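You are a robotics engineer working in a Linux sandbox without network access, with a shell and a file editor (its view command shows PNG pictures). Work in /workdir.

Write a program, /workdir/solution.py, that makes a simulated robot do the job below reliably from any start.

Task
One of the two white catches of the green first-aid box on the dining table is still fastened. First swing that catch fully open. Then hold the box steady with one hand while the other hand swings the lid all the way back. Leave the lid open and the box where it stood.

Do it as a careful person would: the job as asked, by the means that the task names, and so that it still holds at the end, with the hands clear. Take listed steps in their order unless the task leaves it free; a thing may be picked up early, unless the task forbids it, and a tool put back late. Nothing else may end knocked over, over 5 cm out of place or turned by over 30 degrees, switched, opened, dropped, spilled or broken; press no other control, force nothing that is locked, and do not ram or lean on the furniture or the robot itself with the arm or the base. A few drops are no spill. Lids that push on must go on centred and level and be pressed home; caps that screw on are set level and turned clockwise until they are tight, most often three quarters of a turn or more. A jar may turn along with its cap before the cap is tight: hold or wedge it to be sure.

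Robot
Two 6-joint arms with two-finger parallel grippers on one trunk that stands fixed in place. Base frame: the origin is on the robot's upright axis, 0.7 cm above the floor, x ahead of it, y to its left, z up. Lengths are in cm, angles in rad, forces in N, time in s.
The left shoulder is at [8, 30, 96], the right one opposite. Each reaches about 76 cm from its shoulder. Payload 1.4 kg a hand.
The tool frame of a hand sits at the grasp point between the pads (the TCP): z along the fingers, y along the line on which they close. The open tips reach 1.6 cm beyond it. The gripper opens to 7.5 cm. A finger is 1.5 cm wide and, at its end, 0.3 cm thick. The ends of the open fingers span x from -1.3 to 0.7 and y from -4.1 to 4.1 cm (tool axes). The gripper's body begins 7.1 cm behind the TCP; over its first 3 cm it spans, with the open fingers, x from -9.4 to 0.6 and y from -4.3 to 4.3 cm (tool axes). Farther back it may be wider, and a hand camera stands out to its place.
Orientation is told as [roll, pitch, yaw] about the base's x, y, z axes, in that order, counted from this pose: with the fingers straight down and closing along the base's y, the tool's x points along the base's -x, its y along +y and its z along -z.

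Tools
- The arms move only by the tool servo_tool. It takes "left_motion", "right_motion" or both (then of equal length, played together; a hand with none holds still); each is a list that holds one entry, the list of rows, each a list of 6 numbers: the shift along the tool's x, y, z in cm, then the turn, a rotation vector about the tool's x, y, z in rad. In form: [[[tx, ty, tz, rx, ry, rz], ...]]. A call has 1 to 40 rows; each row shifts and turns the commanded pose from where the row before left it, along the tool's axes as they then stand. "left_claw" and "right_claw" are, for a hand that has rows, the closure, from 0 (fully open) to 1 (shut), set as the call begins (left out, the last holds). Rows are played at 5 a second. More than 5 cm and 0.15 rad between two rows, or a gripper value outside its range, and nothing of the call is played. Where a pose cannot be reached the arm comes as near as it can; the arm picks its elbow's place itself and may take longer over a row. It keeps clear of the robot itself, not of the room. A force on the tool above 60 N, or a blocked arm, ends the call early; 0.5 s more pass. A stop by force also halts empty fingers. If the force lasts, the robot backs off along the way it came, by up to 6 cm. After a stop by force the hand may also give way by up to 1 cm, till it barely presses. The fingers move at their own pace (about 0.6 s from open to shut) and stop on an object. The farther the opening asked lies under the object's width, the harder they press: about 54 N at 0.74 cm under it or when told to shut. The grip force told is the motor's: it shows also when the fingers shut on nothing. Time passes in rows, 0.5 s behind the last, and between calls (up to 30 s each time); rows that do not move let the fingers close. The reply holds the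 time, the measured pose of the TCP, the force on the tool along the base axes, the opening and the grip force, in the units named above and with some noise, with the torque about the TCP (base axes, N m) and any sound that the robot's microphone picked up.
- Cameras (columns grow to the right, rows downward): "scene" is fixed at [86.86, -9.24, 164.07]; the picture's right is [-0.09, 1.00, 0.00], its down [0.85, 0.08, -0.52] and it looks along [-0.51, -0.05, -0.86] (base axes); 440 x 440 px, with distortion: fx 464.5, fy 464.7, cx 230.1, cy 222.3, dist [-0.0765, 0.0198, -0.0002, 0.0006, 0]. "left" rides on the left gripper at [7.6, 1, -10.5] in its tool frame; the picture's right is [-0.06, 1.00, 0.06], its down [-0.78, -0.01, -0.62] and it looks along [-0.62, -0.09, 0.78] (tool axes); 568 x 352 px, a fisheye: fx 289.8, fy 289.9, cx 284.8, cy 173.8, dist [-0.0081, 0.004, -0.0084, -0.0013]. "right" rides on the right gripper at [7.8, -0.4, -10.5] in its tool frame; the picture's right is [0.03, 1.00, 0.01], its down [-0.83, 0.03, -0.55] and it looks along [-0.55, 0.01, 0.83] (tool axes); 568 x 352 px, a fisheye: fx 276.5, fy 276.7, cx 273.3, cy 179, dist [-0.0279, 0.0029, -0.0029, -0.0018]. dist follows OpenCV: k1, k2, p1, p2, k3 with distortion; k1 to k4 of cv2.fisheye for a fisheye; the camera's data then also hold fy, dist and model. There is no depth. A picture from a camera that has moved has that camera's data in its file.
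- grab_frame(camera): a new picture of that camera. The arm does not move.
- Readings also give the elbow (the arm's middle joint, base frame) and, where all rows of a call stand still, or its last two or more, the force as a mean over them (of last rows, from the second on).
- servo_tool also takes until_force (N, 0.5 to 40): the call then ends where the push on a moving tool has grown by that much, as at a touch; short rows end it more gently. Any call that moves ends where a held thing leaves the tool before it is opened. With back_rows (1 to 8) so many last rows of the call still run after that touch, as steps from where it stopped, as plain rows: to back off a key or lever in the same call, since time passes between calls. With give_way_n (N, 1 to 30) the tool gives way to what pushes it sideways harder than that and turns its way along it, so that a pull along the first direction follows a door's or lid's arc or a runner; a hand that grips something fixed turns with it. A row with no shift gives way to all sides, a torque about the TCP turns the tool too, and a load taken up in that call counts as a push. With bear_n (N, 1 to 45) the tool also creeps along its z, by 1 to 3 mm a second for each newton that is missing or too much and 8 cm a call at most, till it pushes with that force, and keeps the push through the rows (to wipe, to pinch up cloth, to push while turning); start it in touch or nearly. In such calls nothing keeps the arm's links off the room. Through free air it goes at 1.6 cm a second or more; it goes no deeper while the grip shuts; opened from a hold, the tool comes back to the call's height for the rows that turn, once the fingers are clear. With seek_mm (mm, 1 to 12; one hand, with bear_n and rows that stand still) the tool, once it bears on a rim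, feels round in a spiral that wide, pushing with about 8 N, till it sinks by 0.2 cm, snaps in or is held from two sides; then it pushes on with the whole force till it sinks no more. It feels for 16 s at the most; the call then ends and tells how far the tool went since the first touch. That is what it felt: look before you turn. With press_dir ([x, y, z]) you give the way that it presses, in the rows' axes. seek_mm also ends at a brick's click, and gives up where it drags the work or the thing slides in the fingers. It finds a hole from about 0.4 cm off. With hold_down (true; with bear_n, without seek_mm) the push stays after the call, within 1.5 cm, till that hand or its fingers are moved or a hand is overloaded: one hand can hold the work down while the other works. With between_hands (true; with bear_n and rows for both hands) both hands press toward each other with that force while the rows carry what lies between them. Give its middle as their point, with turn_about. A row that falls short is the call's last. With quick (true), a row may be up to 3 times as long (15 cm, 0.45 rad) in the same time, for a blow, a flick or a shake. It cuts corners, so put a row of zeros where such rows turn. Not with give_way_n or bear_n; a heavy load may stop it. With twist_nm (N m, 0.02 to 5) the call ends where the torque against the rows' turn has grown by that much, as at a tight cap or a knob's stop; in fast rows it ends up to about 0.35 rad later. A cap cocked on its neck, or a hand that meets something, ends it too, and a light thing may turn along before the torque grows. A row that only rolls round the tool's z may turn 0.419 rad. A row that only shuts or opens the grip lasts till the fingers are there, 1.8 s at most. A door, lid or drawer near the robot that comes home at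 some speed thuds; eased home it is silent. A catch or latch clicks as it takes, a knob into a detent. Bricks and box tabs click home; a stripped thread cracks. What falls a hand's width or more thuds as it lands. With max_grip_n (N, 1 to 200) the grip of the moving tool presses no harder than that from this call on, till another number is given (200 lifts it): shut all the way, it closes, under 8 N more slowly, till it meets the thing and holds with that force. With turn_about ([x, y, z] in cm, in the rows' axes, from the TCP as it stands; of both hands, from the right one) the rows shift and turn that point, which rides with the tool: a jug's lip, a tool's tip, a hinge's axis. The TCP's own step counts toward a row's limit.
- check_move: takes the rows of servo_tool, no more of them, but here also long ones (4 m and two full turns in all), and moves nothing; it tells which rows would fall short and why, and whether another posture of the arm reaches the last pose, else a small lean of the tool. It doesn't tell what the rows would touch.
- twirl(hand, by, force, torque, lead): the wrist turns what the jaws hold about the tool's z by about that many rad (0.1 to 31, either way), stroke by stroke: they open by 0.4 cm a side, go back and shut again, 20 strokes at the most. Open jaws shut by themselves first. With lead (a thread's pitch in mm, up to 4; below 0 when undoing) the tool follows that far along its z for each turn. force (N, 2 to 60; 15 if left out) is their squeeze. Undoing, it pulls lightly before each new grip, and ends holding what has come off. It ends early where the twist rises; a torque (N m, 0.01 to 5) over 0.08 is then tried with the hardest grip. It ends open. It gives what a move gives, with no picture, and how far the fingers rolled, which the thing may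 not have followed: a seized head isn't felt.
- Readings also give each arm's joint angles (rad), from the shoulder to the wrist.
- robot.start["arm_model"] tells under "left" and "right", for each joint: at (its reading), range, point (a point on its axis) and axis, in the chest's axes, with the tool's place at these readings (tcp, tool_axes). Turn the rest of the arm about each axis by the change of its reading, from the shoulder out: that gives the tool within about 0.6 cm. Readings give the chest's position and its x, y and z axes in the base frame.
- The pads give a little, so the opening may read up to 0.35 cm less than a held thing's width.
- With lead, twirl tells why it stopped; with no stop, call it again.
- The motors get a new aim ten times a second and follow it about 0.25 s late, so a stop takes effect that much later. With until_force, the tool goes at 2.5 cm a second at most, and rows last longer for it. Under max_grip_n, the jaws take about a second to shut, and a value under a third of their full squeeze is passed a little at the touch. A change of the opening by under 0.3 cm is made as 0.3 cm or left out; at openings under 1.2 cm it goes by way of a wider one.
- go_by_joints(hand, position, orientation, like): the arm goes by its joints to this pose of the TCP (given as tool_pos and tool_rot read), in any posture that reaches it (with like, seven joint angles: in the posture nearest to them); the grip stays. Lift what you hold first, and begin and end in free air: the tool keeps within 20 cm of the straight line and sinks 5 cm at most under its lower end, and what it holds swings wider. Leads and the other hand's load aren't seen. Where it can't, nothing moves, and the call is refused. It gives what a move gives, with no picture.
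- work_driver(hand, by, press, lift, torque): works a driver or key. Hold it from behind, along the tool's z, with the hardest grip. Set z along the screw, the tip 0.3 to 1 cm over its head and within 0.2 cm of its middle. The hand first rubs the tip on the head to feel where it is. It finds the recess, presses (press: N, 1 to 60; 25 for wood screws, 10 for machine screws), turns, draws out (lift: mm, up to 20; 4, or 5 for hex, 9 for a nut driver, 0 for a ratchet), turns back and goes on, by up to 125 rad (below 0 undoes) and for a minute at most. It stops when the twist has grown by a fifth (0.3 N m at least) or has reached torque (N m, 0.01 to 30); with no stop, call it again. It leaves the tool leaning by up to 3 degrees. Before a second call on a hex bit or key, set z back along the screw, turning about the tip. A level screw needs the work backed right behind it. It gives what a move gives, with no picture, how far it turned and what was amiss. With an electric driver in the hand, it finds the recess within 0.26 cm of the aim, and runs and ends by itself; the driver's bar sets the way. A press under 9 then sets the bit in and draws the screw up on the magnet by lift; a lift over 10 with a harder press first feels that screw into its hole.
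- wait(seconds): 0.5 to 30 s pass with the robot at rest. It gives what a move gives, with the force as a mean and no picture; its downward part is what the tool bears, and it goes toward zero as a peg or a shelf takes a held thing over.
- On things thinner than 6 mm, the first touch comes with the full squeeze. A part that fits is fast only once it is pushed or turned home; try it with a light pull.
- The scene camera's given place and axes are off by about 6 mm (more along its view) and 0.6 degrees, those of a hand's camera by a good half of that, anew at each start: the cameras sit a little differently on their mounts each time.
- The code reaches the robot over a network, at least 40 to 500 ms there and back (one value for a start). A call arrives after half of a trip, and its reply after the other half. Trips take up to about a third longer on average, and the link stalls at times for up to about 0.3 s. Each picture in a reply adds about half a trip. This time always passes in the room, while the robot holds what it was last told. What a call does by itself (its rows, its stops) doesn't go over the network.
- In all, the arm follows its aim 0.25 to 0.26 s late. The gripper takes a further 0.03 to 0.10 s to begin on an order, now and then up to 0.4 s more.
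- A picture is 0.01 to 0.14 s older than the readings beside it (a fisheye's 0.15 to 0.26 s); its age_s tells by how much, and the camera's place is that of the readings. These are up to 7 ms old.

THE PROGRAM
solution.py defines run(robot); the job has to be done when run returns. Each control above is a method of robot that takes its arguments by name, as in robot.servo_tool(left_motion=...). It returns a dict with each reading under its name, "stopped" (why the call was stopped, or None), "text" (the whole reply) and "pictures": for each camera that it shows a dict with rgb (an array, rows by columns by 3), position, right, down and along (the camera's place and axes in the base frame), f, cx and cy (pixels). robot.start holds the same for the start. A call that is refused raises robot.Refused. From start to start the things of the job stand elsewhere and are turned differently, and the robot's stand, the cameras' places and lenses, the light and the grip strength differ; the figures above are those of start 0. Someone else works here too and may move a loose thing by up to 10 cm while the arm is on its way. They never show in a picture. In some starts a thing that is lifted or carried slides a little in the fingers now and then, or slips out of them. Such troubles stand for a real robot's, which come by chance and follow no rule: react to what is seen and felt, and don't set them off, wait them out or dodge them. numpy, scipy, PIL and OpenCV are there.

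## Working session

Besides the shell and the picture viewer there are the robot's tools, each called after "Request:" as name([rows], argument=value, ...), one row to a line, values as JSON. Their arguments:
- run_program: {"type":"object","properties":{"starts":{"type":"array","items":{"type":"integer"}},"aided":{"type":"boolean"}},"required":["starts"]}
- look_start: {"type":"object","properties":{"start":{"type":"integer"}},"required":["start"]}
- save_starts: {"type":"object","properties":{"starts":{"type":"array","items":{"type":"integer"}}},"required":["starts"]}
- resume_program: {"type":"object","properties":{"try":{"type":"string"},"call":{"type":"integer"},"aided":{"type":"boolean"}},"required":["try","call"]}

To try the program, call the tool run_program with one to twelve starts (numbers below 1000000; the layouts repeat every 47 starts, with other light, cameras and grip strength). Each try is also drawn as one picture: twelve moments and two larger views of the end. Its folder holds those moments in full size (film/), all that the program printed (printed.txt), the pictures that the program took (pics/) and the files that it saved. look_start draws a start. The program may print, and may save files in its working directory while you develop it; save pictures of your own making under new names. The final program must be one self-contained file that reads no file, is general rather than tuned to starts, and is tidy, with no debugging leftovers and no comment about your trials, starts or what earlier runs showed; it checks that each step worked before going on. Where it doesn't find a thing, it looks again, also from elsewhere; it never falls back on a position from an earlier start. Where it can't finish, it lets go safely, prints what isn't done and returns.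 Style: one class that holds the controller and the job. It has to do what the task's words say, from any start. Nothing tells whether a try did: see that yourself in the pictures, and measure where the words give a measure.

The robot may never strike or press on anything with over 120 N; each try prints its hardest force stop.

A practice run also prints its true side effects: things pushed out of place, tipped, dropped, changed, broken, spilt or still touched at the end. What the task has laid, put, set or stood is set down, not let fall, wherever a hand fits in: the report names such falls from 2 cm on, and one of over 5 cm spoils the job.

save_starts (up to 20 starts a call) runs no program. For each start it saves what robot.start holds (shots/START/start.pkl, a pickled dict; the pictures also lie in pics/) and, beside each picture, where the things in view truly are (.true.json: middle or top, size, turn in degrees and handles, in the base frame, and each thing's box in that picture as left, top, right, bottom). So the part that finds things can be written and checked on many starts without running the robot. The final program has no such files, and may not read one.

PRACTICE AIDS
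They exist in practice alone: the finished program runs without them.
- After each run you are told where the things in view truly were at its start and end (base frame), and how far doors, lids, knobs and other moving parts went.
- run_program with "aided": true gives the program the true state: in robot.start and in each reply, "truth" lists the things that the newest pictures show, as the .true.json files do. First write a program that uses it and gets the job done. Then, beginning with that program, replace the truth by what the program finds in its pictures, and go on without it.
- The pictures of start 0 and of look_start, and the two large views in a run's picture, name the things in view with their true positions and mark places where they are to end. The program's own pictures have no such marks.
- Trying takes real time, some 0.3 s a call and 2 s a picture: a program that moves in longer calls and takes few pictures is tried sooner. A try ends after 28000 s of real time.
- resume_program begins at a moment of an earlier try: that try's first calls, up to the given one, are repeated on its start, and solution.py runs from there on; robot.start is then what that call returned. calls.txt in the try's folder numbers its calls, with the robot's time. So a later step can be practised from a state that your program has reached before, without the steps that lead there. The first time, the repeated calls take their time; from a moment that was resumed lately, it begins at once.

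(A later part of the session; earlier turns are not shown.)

Request:
run_program(starts=[40,41,42,43,44,45,46])

```text
start 40: the program ran to its end; ended at 177 s after 93 calls; force stops 0; side effects: none; picture: runs/038_start40/film.png
truly, at the start (base frame, cm): first-aid box left catch middle [43.6, -8.2, 82.1], turned to 0.0 degrees (shut 0.0, open 90.0); first-aid box middle [48.3, 2.8, 78.2], turned 19.0 degrees; first-aid box lid middle [48.3, 2.8, 82.4], turned to -0.0 degrees (shut 0.0, open 100.0); bandage roll middle [42.7, 5.6, 77.6]; bandage roll middle [38.3, 4.1, 77.6]; plaster pack middle [53.0, 7.6, 76.3], turned 22.0 degrees; first-aid box right catch middle [59.6, -5.6, 79.4], turned to 90.0 degrees (shut 0.0, open 90.0); apple middle [71.9, 25.3, 79.2], turned -165.0 degrees; fruit bowl middle [76.2, 26.4, 78.3], turned -165.0 degrees; lemon middle [77.3, 30.7, 78.8], turned -45.0 degrees; apple middle [79.3, 23.3, 79.2], turned -105.0 degrees; draughts piece middle [78.5, -16.5, 76.3], turned 149.0 degrees; draughts piece middle [80.1, -21.4, 76.3], turned 149.0 degrees; battery charger middle [33.4, 72.7, 83.2], turned -40.0 degrees
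truly, at the end (base frame, cm): first-aid box left catch middle [44.8, -10.5, 79.4], turned to 90.0 degrees (shut 0.0, open 90.0); first-aid box middle [48.5, 3.2, 78.2], turned 19.0 degrees; first-aid box lid middle [45.0, 13.3, 90.4], turned to 100.0 degrees (shut 0.0, open 100.0); battery charger middle [33.4, 72.7, 83.2], turned -40.0 degrees; bandage roll middle [42.8, 5.8, 77.6]; saline bottle flap middle [40.9, -3.9, 80.3], turned to -0.0 degrees (shut 0.0, open 130.0); bandage roll middle [38.5, 4.3, 77.6]; saline bottle middle [40.9, -3.8, 77.6], turned 19.0 degrees; saline bottle flap middle [44.0, -2.8, 80.3], turned to -0.0 degrees (shut 0.0, open 130.0); plaster pack middle [53.2, 8.0, 76.3], turned 22.0 degrees; saline bottle middle [44.0, -2.7, 77.6], turned 19.0 degrees; saline bottle flap middle [47.1, -1.7, 80.3], turned to -0.0 degrees (shut 0.0, open 130.0); rechargeable battery middle [20.5, 76.4, 82.8], turned -56.0 degrees; saline bottle middle [47.1, -1.6, 77.6], turned 19.0 degrees; apple middle [71.9, 25.3, 79.2], turned -165.0 degrees; first-aid box right catch middle [59.9, -5.2, 79.4], turned to 90.0 degrees (shut 0.0, open 90.0)
truly, parts that move: first-aid box left catch turns from 0 (shut) to 90 (open) degrees: 0 at the start, 0 to 90 on the way, 90 at the end; first-aid box lid turns from 0 (shut) to 100 (open) degrees: -0 at the start, -0 to 100 on the way, 100 at the end; first-aid box right catch turns from 0 (shut) to 90 (open) degrees: 90 at the start, 90 to 90 on the way, 90 at the end; saline bottle flap turns from 0 (shut) to 130 (open) degrees: -0 at the start, -0 to -0 on the way, -0 at the end; saline bottle flap turns from 0 (shut) to 130 (open) degrees: -0 at the start, -0 to -0 on the way, -0 at the end; saline bottle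 flap turns from 0 (shut) to 130 (open) degrees: -0 at the start, -0 to -0 on the way, -0 at the end; saline bottle flap turns from 0 (shut) to 130 (open) degrees: -0 at the start, -0 to -0 on the way, -0 at the end; saline bottle flap turns from 0 (shut) to 130 (open) degrees: -0 at the start, -0 to -0 on the way, -0 at the end
Done: the catch and the lid are open.

start 41: the program ran to its end; ended at 218 s after 114 calls; force stops 0; side effects: none; picture: runs/038_start41/film.png
truly, at the start (base frame, cm): first-aid box left catch middle [48.8, 7.5, 81.7], turned to 0.0 degrees (shut 0.0, open 90.0); first-aid box middle [53.7, -3.4, 77.7], turned -114.0 degrees; first-aid box lid middle [53.6, -3.4, 81.9], turned to -0.0 degrees (shut 0.0, open 100.0); first-aid box right catch middle [39.8, -6.0, 78.9], turned to 90.0 degrees (shut 0.0, open 90.0); gauze pack middle [47.3, -7.1, 75.2], turned -116.0 degrees; apple middle [74.4, 23.6, 78.8], turned 157.0 degrees; apple middle [77.4, 30.7, 78.8], turned 97.0 degrees; fruit bowl middle [77.9, 26.3, 77.8], turned 97.0 degrees; lemon middle [81.9, 24.6, 78.4], turned -143.0 degrees
truly, at the end (base frame, cm): first-aid box left catch middle [47.3, 8.5, 78.9], turned to 90.0 degrees (shut 0.0, open 90.0); first-aid box middle [54.4, -3.8, 77.7], turned -116.0 degrees; first-aid box lid middle [64.1, -8.4, 89.9], turned to 100.0 degrees (shut 0.0, open 100.0); first-aid box right catch middle [40.4, -6.0, 78.9], turned to 90.0 degrees (shut 0.0, open 90.0); gauze pack middle [47.9, -7.3, 75.2], turned -118.0 degrees; plaster pack middle [54.5, -10.5, 75.8], turned -113.0 degrees; saline bottle flap middle [54.7, 6.6, 80.0], turned to -0.0 degrees (shut 0.0, open 130.0); saline bottle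 middle [54.9, 6.5, 77.2], turned -116.0 degrees; saline bottle flap middle [53.3, 3.6, 80.0], turned to -0.0 degrees (shut 0.0, open 130.0); saline bottle middle [53.4, 3.5, 77.2], turned -116.0 degrees; saline bottle flap middle [51.9, 0.6, 80.0], turned to -0.0 degrees (shut 0.0, open 130.0)
truly, parts that move: first-aid box left catch turns from 0 (shut) to 90 (open) degrees: 0 at the start, 0 to 90 on the way, 90 at the end; first-aid box lid turns from 0 (shut) to 100 (open) degrees: -0 at the start, -0 to 100 on the way, 100 at the end; first-aid box right catch turns from 0 (shut) to 90 (open) degrees: 90 at the start, 90 to 90 on the way, 90 at the end; saline bottle flap turns from 0 (shut) to 130 (open) degrees: -0 at the start, -0 to -0 on the way, -0 at the end; saline bottle flap turns from 0 (shut) to 130 (open) degrees: -0 at the start, -0 to -0 on the way, -0 at the end; saline bottle flap turns from 0 (shut) to 130 (open) degrees: -0 at the start, -0 to -0 on the way, -0 at the end; saline bottle flap turns from 0 (shut) to 130 (open) degrees: -0 at the start, -0 to -0 on the way, -0 at the end; saline bottle flap turns from 0 (shut) to 130 (open) degrees: -0 at the start, -0 to -0 on the way, -0 at the end
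Done: the catch and the lid are open.

start 42: the program ran to its end; ended at 233 s after 106 calls; force stops 0; side effects: none; picture: runs/038_start42/film.png
truly, at the start (base frame, cm): first-aid box left catch middle [52.2, -4.8, 81.6], turned to 0.0 degrees (shut 0.0, open 90.0); first-aid box middle [56.1, 6.5, 77.6], turned 23.0 degrees; first-aid box lid middle [56.1, 6.4, 81.9], turned to -0.0 degrees (shut 0.0, open 100.0); bandage roll middle [46.0, 7.0, 77.1]; apple middle [77.8, 27.7, 78.7], turned 133.0 degrees; first-aid box right catch middle [68.0, -1.1, 78.8], turned to 90.0 degrees (shut 0.0, open 90.0); battery charger middle [42.4, 71.1, 82.6], turned -43.0 degrees; apple middle [79.5, 20.2, 78.7], turned -167.0 degrees; fruit bowl middle [80.8, 24.5, 77.7], turned 133.0 degrees
truly, at the end (base frame, cm): first-aid box left catch middle [53.2, -7.2, 78.8], turned to 90.0 degrees (shut 0.0, open 90.0); first-aid box middle [56.0, 6.6, 77.6], turned 23.0 degrees; first-aid box lid middle [51.9, 16.5, 89.9], turned to 100.0 degrees (shut 0.0, open 100.0); bandage roll middle [46.0, 7.2, 77.1]; bandage roll middle [50.2, 8.9, 77.1]; plaster pack middle [60.4, 11.7, 75.8], turned 26.0 degrees; saline bottle flap middle [48.9, -0.9, 80.6], turned to -0.0 degrees (shut 0.0, open 130.0); saline bottle middle [48.9, -0.8, 77.4], turned 23.0 degrees; saline bottle flap middle [52.0, 0.4, 80.6], turned to -0.0 degrees (shut 0.0, open 130.0); saline bottle flap middle [55.0, 1.7, 80.6], turned to -0.0 degrees (shut 0.0, open 130.0)
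truly, parts that move: first-aid box left catch turns from 0 (shut) to 90 (open) degrees: 0 at the start, 0 to 90 on the way, 90 at the end; first-aid box lid turns from 0 (shut) to 100 (open) degrees: -0 at the start, -0 to 100 on the way, 100 at the end; first-aid box right catch turns from 0 (shut) to 90 (open) degrees: 90 at the start, 90 to 90 on the way, 90 at the end; saline bottle flap turns from 0 (shut) to 130 (open) degrees: -0 at the start, -0 to -0 on the way, -0 at the end; saline bottle flap turns from 0 (shut) to 130 (open) degrees: -0 at the start, -0 to -0 on the way, -0 at the end; saline bottle flap turns from 0 (shut) to 130 (open) degrees: -0 at the start, -0 to -0 on the way, -0 at the end; saline bottle flap turns from 0 (shut) to 130 (open) degrees: -0 at the start, -0 to -0 on the way, -0 at the end; saline bottle flap turns from 0 (shut) to 130 (open) degrees: -0 at the start, -0 to -0 on the way, -0 at the end
Done: the catch and the lid are open.

start 43: the program ran to its end; ended at 174 s after 89 calls; force stops 0; side effects: none; picture: runs/038_start43/film.png
truly, at the start (base frame, cm): first-aid box left catch middle [50.1, 14.0, 82.9], turned to 0.0 degrees (shut 0.0, open 90.0); first-aid box middle [51.9, 2.2, 78.9], turned -129.0 degrees; first-aid box lid middle [51.9, 2.2, 83.2], turned to -0.0 degrees (shut 0.0, open 100.0); first-aid box right catch middle [37.8, 3.4, 80.1], turned to 90.0 degrees (shut 0.0, open 90.0); plaster pack middle [50.5, -4.3, 77.1], turned -126.0 degrees; apple middle [69.4, 29.6, 80.0], turned 155.0 degrees; gauze pack middle [44.8, 0.3, 76.5], turned -131.0 degrees; apple middle [72.7, 36.5, 80.0], turned 95.0 degrees; fruit bowl middle [73.0, 32.1, 79.0], turned 95.0 degrees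; lemon middle [77.0, 30.3, 79.6], turned -145.0 degrees
truly, at the end (base frame, cm): first-aid box left catch middle [48.0, 15.8, 80.1], turned to 90.0 degrees (shut 0.0, open 90.0); first-aid box middle [52.0, 2.2, 78.9], turned -129.0 degrees; first-aid box lid middle [60.3, -4.6, 91.2], turned to 100.0 degrees (shut 0.0, open 100.0); saline bottle flap middle [54.8, 12.2, 81.8], turned to -0.0 degrees (shut 0.0, open 130.0); saline bottle flap middle [52.7, 9.6, 81.8], turned to -0.0 degrees (shut 0.0, open 130.0); saline bottle middle [54.9, 12.1, 78.7], turned -129.0 degrees; saline bottle flap middle [50.6, 7.1, 81.8], turned to -0.0 degrees (shut 0.0, open 130.0); saline bottle middle [52.8, 9.5, 78.7], turned -129.0 degrees; first-aid box right catch middle [37.9, 3.4, 80.1], turned to 90.0 degrees (shut 0.0, open 90.0); apple middle [69.4, 29.6, 80.0], turned 155.0 degrees; saline bottle middle [50.7, 7.0, 78.7], turned -129.0 degrees; apple middle [72.7, 36.5, 80.0], turned 95.0 degrees; fruit bowl middle [73.0, 32.1, 79.0], turned 95.0 degrees; plaster pack middle [50.5, -4.3, 77.1], turned -126.0 degrees; gauze pack middle [44.8, 0.3, 76.5], turned -131.0 degrees
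truly, parts that move: first-aid box left catch turns from 0 (shut) to 90 (open) degrees: 0 at the start, 0 to 90 on the way, 90 at the end; first-aid box lid turns from 0 (shut) to 100 (open) degrees: -0 at the start, -0 to 100 on the way, 100 at the end; first-aid box right catch turns from 0 (shut) to 90 (open) degrees: 90 at the start, 90 to 90 on the way, 90 at the end; saline bottle flap turns from 0 (shut) to 130 (open) degrees: -0 at the start, -0 to -0 on the way, -0 at the end; saline bottle flap turns from 0 (shut) to 130 (open) degrees: -0 at the start, -0 to -0 on the way, -0 at the end; saline bottle flap turns from 0 (shut) to 130 (open) degrees: -0 at the start, -0 to -0 on the way, -0 at the end; saline bottle flap turns from 0 (shut) to 130 (open) degrees: -0 at the start, -0 to -0 on the way, -0 at the end; saline bottle flap turns from 0 (shut) to 130 (open) degrees: -0 at the start, -0 to -0 on the way, -0 at the end
Done: the catch and the lid are open.

start 44: the program ran to its end; ended at 200 s after 99 calls; force stops 0; side effects: none; picture: runs/038_start44/film.png
truly, at the start (base frame, cm): first-aid box left catch middle [40.6, 12.5, 82.0], turned to 0.0 degrees (shut 0.0, open 90.0); first-aid box middle [52.0, 8.6, 78.0], turned -67.0 degrees; first-aid box lid middle [51.9, 8.6, 82.3], turned to -0.0 degrees (shut 0.0, open 100.0); first-aid box right catch middle [44.4, -3.3, 79.2], turned to 90.0 degrees (shut 0.0, open 90.0); apple middle [74.5, 16.1, 79.1], turned 108.0 degrees; right charger bay spring contact middle [48.3, 68.3, 83.8], slid to -0.0 (shut 0.0, open 0.3); apple middle [72.9, 8.7, 79.1], turned 168.0 degrees; draughts piece middle [79.3, -24.3, 76.2], turned 128.0 degrees; fruit bowl middle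 [75.8, 11.9, 78.1], turned 108.0 degrees; draughts piece middle [79.5, -19.1, 76.2], turned 128.0 degrees; battery charger middle [48.1, 72.0, 83.0], turned -52.0 degrees
truly, at the end (base frame, cm): first-aid box left catch middle [38.3, 11.6, 79.2], turned to 90.0 degrees (shut 0.0, open 90.0); first-aid box middle [52.1, 8.7, 78.0], turned -68.0 degrees; first-aid box lid middle [62.0, 12.7, 90.3], turned to 100.0 degrees (shut 0.0, open 100.0); saline bottle flap middle [44.6, 15.9, 80.6], turned to -0.0 degrees (shut 0.0, open 130.0); saline bottle middle [44.8, 15.9, 77.6], turned -68.0 degrees; saline bottle flap middle [45.9, 12.8, 80.6], turned to -0.0 degrees (shut 0.0, open 130.0); bandage roll middle [52.7, 18.7, 77.4]; saline bottle middle [46.0, 12.9, 77.6], turned -68.0 degrees; saline bottle flap middle [47.1, 9.8, 80.6], turned to -0.0 degrees (shut 0.0, open 130.0); bandage roll middle [54.4, 14.5, 77.4]; saline bottle middle [47.3, 9.8, 77.6], turned -68.0 degrees; battery charger middle [48.1, 72.0, 83.0], turned -52.0 degrees; first-aid box right catch middle [44.3, -3.2, 79.2], turned to 90.0 degrees (shut 0.0, open 90.0)
truly, parts that move: first-aid box left catch turns from 0 (shut) to 90 (open) degrees: 0 at the start, 0 to 90 on the way, 90 at the end; first-aid box lid turns from 0 (shut) to 100 (open) degrees: -0 at the start, -0 to 100 on the way, 100 at the end; first-aid box right catch turns from 0 (shut) to 90 (open) degrees: 90 at the start, 90 to 90 on the way, 90 at the end; right charger bay spring contact slides from 0 (shut) to 3 (open) mm: -0 at the start, -0 to -0 on the way, -0 at the end; saline bottle flap turns from 0 (shut) to 130 (open) degrees: -0 at the start, -0 to -0 on the way, -0 at the end; saline bottle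 flap turns from 0 (shut) to 130 (open) degrees: -0 at the start, -0 to -0 on the way, -0 at the end; saline bottle flap turns from 0 (shut) to 130 (open) degrees: -0 at the start, -0 to -0 on the way, -0 at the end; saline bottle flap turns from 0 (shut) to 130 (open) degrees: -0 at the start, -0 to -0 on the way, -0 at the end
Done: the catch and the lid are open.

start 45: the program ran to its end; ended at 195 s after 110 calls; force stops 0; side effects: none; picture: runs/038_start45/film.png
truly, at the start (base frame, cm): first-aid box left catch middle [63.4, 12.2, 83.1], turned to 0.0 degrees (shut 0.0, open 90.0); first-aid box middle [52.8, 6.6, 79.1], turned 160.0 degrees; first-aid box lid middle [52.8, 6.6, 83.3], turned to -0.0 degrees (shut 0.0, open 100.0); first-aid box right catch middle [49.3, 20.3, 80.3], turned to 90.0 degrees (shut 0.0, open 90.0); gauze pack middle [48.7, 12.7, 76.7], turned 158.0 degrees; apple middle [65.1, 29.9, 80.2], turned 176.0 degrees; plaster pack middle [46.1, 5.8, 77.2], turned 163.0 degrees; fruit bowl middle [69.5, 29.6, 79.2], turned 176.0 degrees; apple middle [71.5, 25.7, 80.2], turned -124.0 degrees; lemon middle [71.9, 33.3, 79.8], turned -64.0 degrees
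truly, at the end (base frame, cm): first-aid box left catch middle [64.0, 14.3, 80.3], turned to 90.0 degrees (shut 0.0, open 90.0); first-aid box middle [52.5, 6.1, 79.1], turned 160.0 degrees; first-aid box lid middle [48.8, -3.9, 91.4], turned to 100.0 degrees (shut 0.0, open 100.0); first-aid box right catch middle [49.0, 19.9, 80.3], turned to 90.0 degrees (shut 0.0, open 90.0); apple middle [65.1, 29.9, 80.2], turned 176.0 degrees; gauze pack middle [48.4, 12.3, 76.7], turned 158.0 degrees; right charger bay spring contact middle [33.3, 73.3, 84.9], slid to -0.0 (shut 0.0, open 0.3); saline bottle flap middle [56.7, 9.0, 81.5], turned to -0.0 degrees (shut 0.0, open 130.0); plaster pack middle [45.9, 5.4, 77.2], turned 163.0 degrees; fruit bowl middle [69.5, 29.6, 79.2], turned 176.0 degrees; battery charger middle [32.3, 76.8, 84.1], turned -39.0 degrees; saline bottle middle [56.6, 8.9, 78.6], turned 160.0 degrees; lemon middle [71.9, 33.3, 79.8], turned -64.0 degrees; apple middle [71.5, 25.7, 80.2], turned -124.0 degrees; saline bottle flap middle [59.8, 7.9, 81.5], turned to -0.0 degrees (shut 0.0, open 130.0); saline bottle middle [59.7, 7.7, 78.6], turned 160.0 degrees
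truly, parts that move: first-aid box left catch turns from 0 (shut) to 90 (open) degrees: 0 at the start, 0 to 90 on the way, 90 at the end; first-aid box lid turns from 0 (shut) to 100 (open) degrees: -0 at the start, -0 to 100 on the way, 100 at the end; first-aid box right catch turns from 0 (shut) to 90 (open) degrees: 90 at the start, 90 to 90 on the way, 90 at the end; corn flake dispenser knob turns from 0 (shut) to 360 (open) degrees: -0 at the start, -0 to -0 on the way, -0 at the end; saline bottle flap turns from 0 (shut) to 130 (open) degrees: -0 at the start, -0 to -0 on the way, -0 at the end; saline bottle flap turns from 0 (shut) to 130 (open) degrees: -0 at the start, -0 to -0 on the way, -0 at the end; saline bottle flap turns from 0 (shut) to 130 (open) degrees: -0 at the start, -0 to -0 on the way, -0 at the end; saline bottle flap turns from 0 (shut) to 130 (open) degrees: -0 at the start, -0 to -0 on the way, -0 at the end
Done: the catch and the lid are open.

start 46: the program ran to its end; ended at 230 s after 105 calls; force stops 0; side effects: none; picture: runs/038_start46/film.png
truly, at the start (base frame, cm): first-aid box left catch middle [48.2, -6.8, 81.7], turned to 0.0 degrees (shut 0.0, open 90.0); first-aid box middle [44.2, 4.5, 77.7], turned 62.0 degrees; first-aid box lid middle [44.2, 4.5, 81.9], turned to -0.0 degrees (shut 0.0, open 100.0); bandage roll middle [36.0, -1.3, 77.1]; first-aid box right catch middle [58.2, 6.0, 78.9], turned to 90.0 degrees (shut 0.0, open 90.0); apple middle [70.8, 30.2, 78.8], turned 150.0 degrees; apple middle [74.7, 36.7, 78.8], turned 90.0 degrees; fruit bowl middle [74.6, 32.3, 77.8], turned 90.0 degrees; lemon middle [78.4, 30.2, 78.4], turned -150.0 degrees; draughts piece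 middle [79.7, -16.8, 75.9], turned 158.0 degrees; draughts piece middle [82.1, -21.4, 75.9], turned 158.0 degrees
truly, at the end (base frame, cm): first-aid box left catch middle [50.6, -8.0, 78.9], turned to 90.0 degrees (shut 0.0, open 90.0); first-aid box middle [44.2, 4.5, 77.7], turned 62.0 degrees; first-aid box lid middle [34.9, 9.5, 90.0], turned to 98.2 degrees (shut 0.0, open 100.0); plaster pack middle [44.4, 11.2, 75.9], turned 65.0 degrees; saline bottle flap middle [43.3, -5.8, 79.9], turned to -0.0 degrees (shut 0.0, open 130.0); saline bottle middle [43.2, -5.7, 77.1], turned 62.0 degrees; battery charger middle [35.8, 76.0, 82.7], turned -42.0 degrees; saline bottle flap middle [44.9, -2.9, 79.9], turned to -0.0 degrees (shut 0.0, open 130.0); apple middle [70.8, 30.2, 78.8], turned 150.0 degrees; gauze pack middle [50.8, 7.8, 75.2], turned 60.0 degrees; bandage roll middle [38.2, 2.7, 77.1]; saline bottle middle [44.7, -2.8, 77.1], turned 62.0 degrees; bandage roll middle [36.0, -1.3, 77.1]; apple middle [74.7, 36.7, 78.8], turned 90.0 degrees; saline bottle flap middle [46.4, 0.0, 79.9], turned to -0.0 degrees (shut 0.0, open 130.0); first-aid box right catch middle [58.2, 6.0, 78.9], turned to 90.0 degrees (shut 0.0, open 90.0)
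truly, parts that move: first-aid box left catch turns from 0 (shut) to 90 (open) degrees: 0 at the start, 0 to 90 on the way, 90 at the end; first-aid box lid turns from 0 (shut) to 100 (open) degrees: -0 at the start, -0 to 98.2 on the way, 98.2 at the end; first-aid box right catch turns from 0 (shut) to 90 (open) degrees: 90 at the start, 90 to 90 on the way, 90 at the end; saline bottle flap turns from 0 (shut) to 130 (open) degrees: -0 at the start, -0 to -0 on the way, -0 at the end; saline bottle flap turns from 0 (shut) to 130 (open) degrees: -0 at the start, -0 to -0 on the way, -0 at the end; saline bottle flap turns from 0 (shut) to 130 (open) degrees: -0 at the start, -0 to -0 on the way, -0 at the end
Done: the catch and the lid are open.
```

View /workdir/runs/038_start46/film.png

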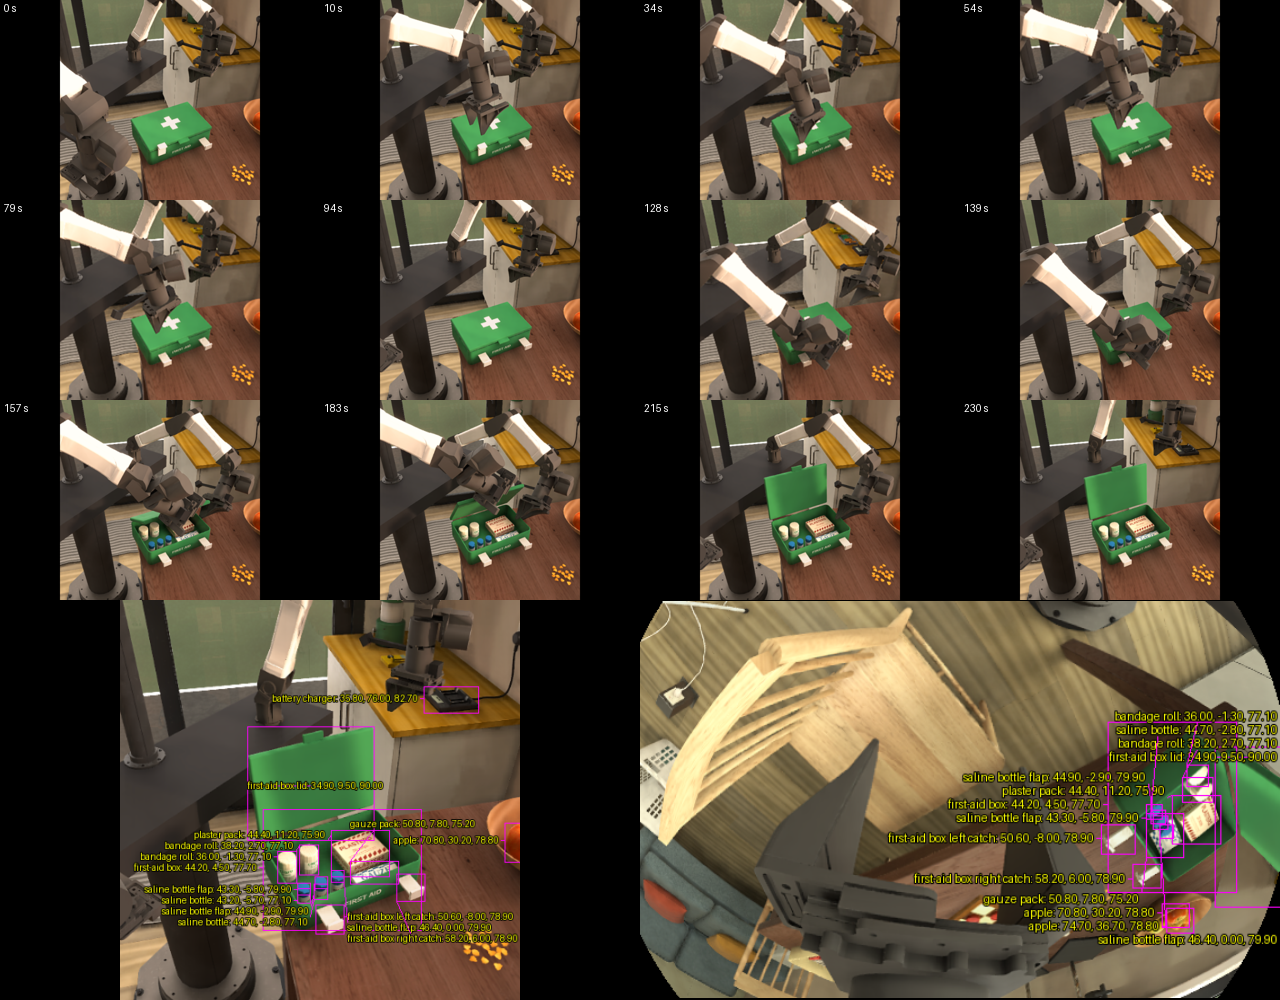

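View /workdir/runs/038_start42/film.png

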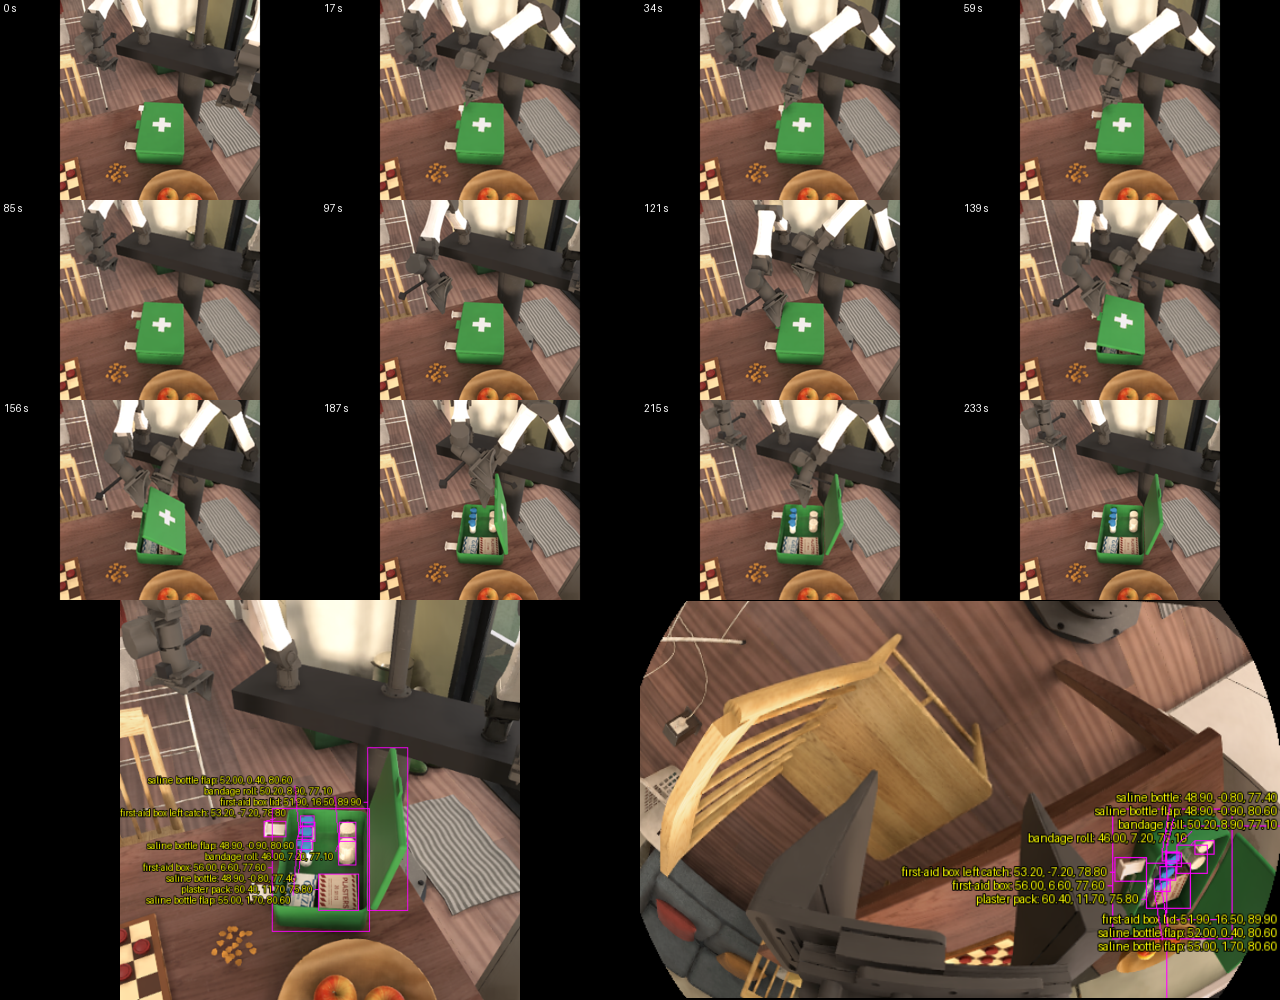

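```bash
cd /workdir && md5sum solution.py && tail -22 runs/038_start46/calls.txt | cut -c1-160
```

```text
2811be965202954f187c02a844dad4cf  solution.py
84 167.9 s servo_tool
85 169.2 s servo_tool
86 169.6 s grab_frame
87 171.7 s servo_tool
88 173.3 s servo_tool
89 174.8 s servo_tool
90 182.5 s servo_tool
91 182.8 s grab_frame
92 183.4 s grab_frame
93 191.4 s servo_tool
94 191.9 s grab_frame
95 192.6 s grab_frame
96 200.5 s servo_tool
97 201.0 s grab_frame
98 201.6 s grab_frame
99 206.2 s servo_tool
100 214.6 s servo_tool
101 215.0 s grab_frame
102 217.1 s servo_tool
103 220.6 s servo_tool
104 229.1 s servo_tool
105 229.4 s grab_frame
```

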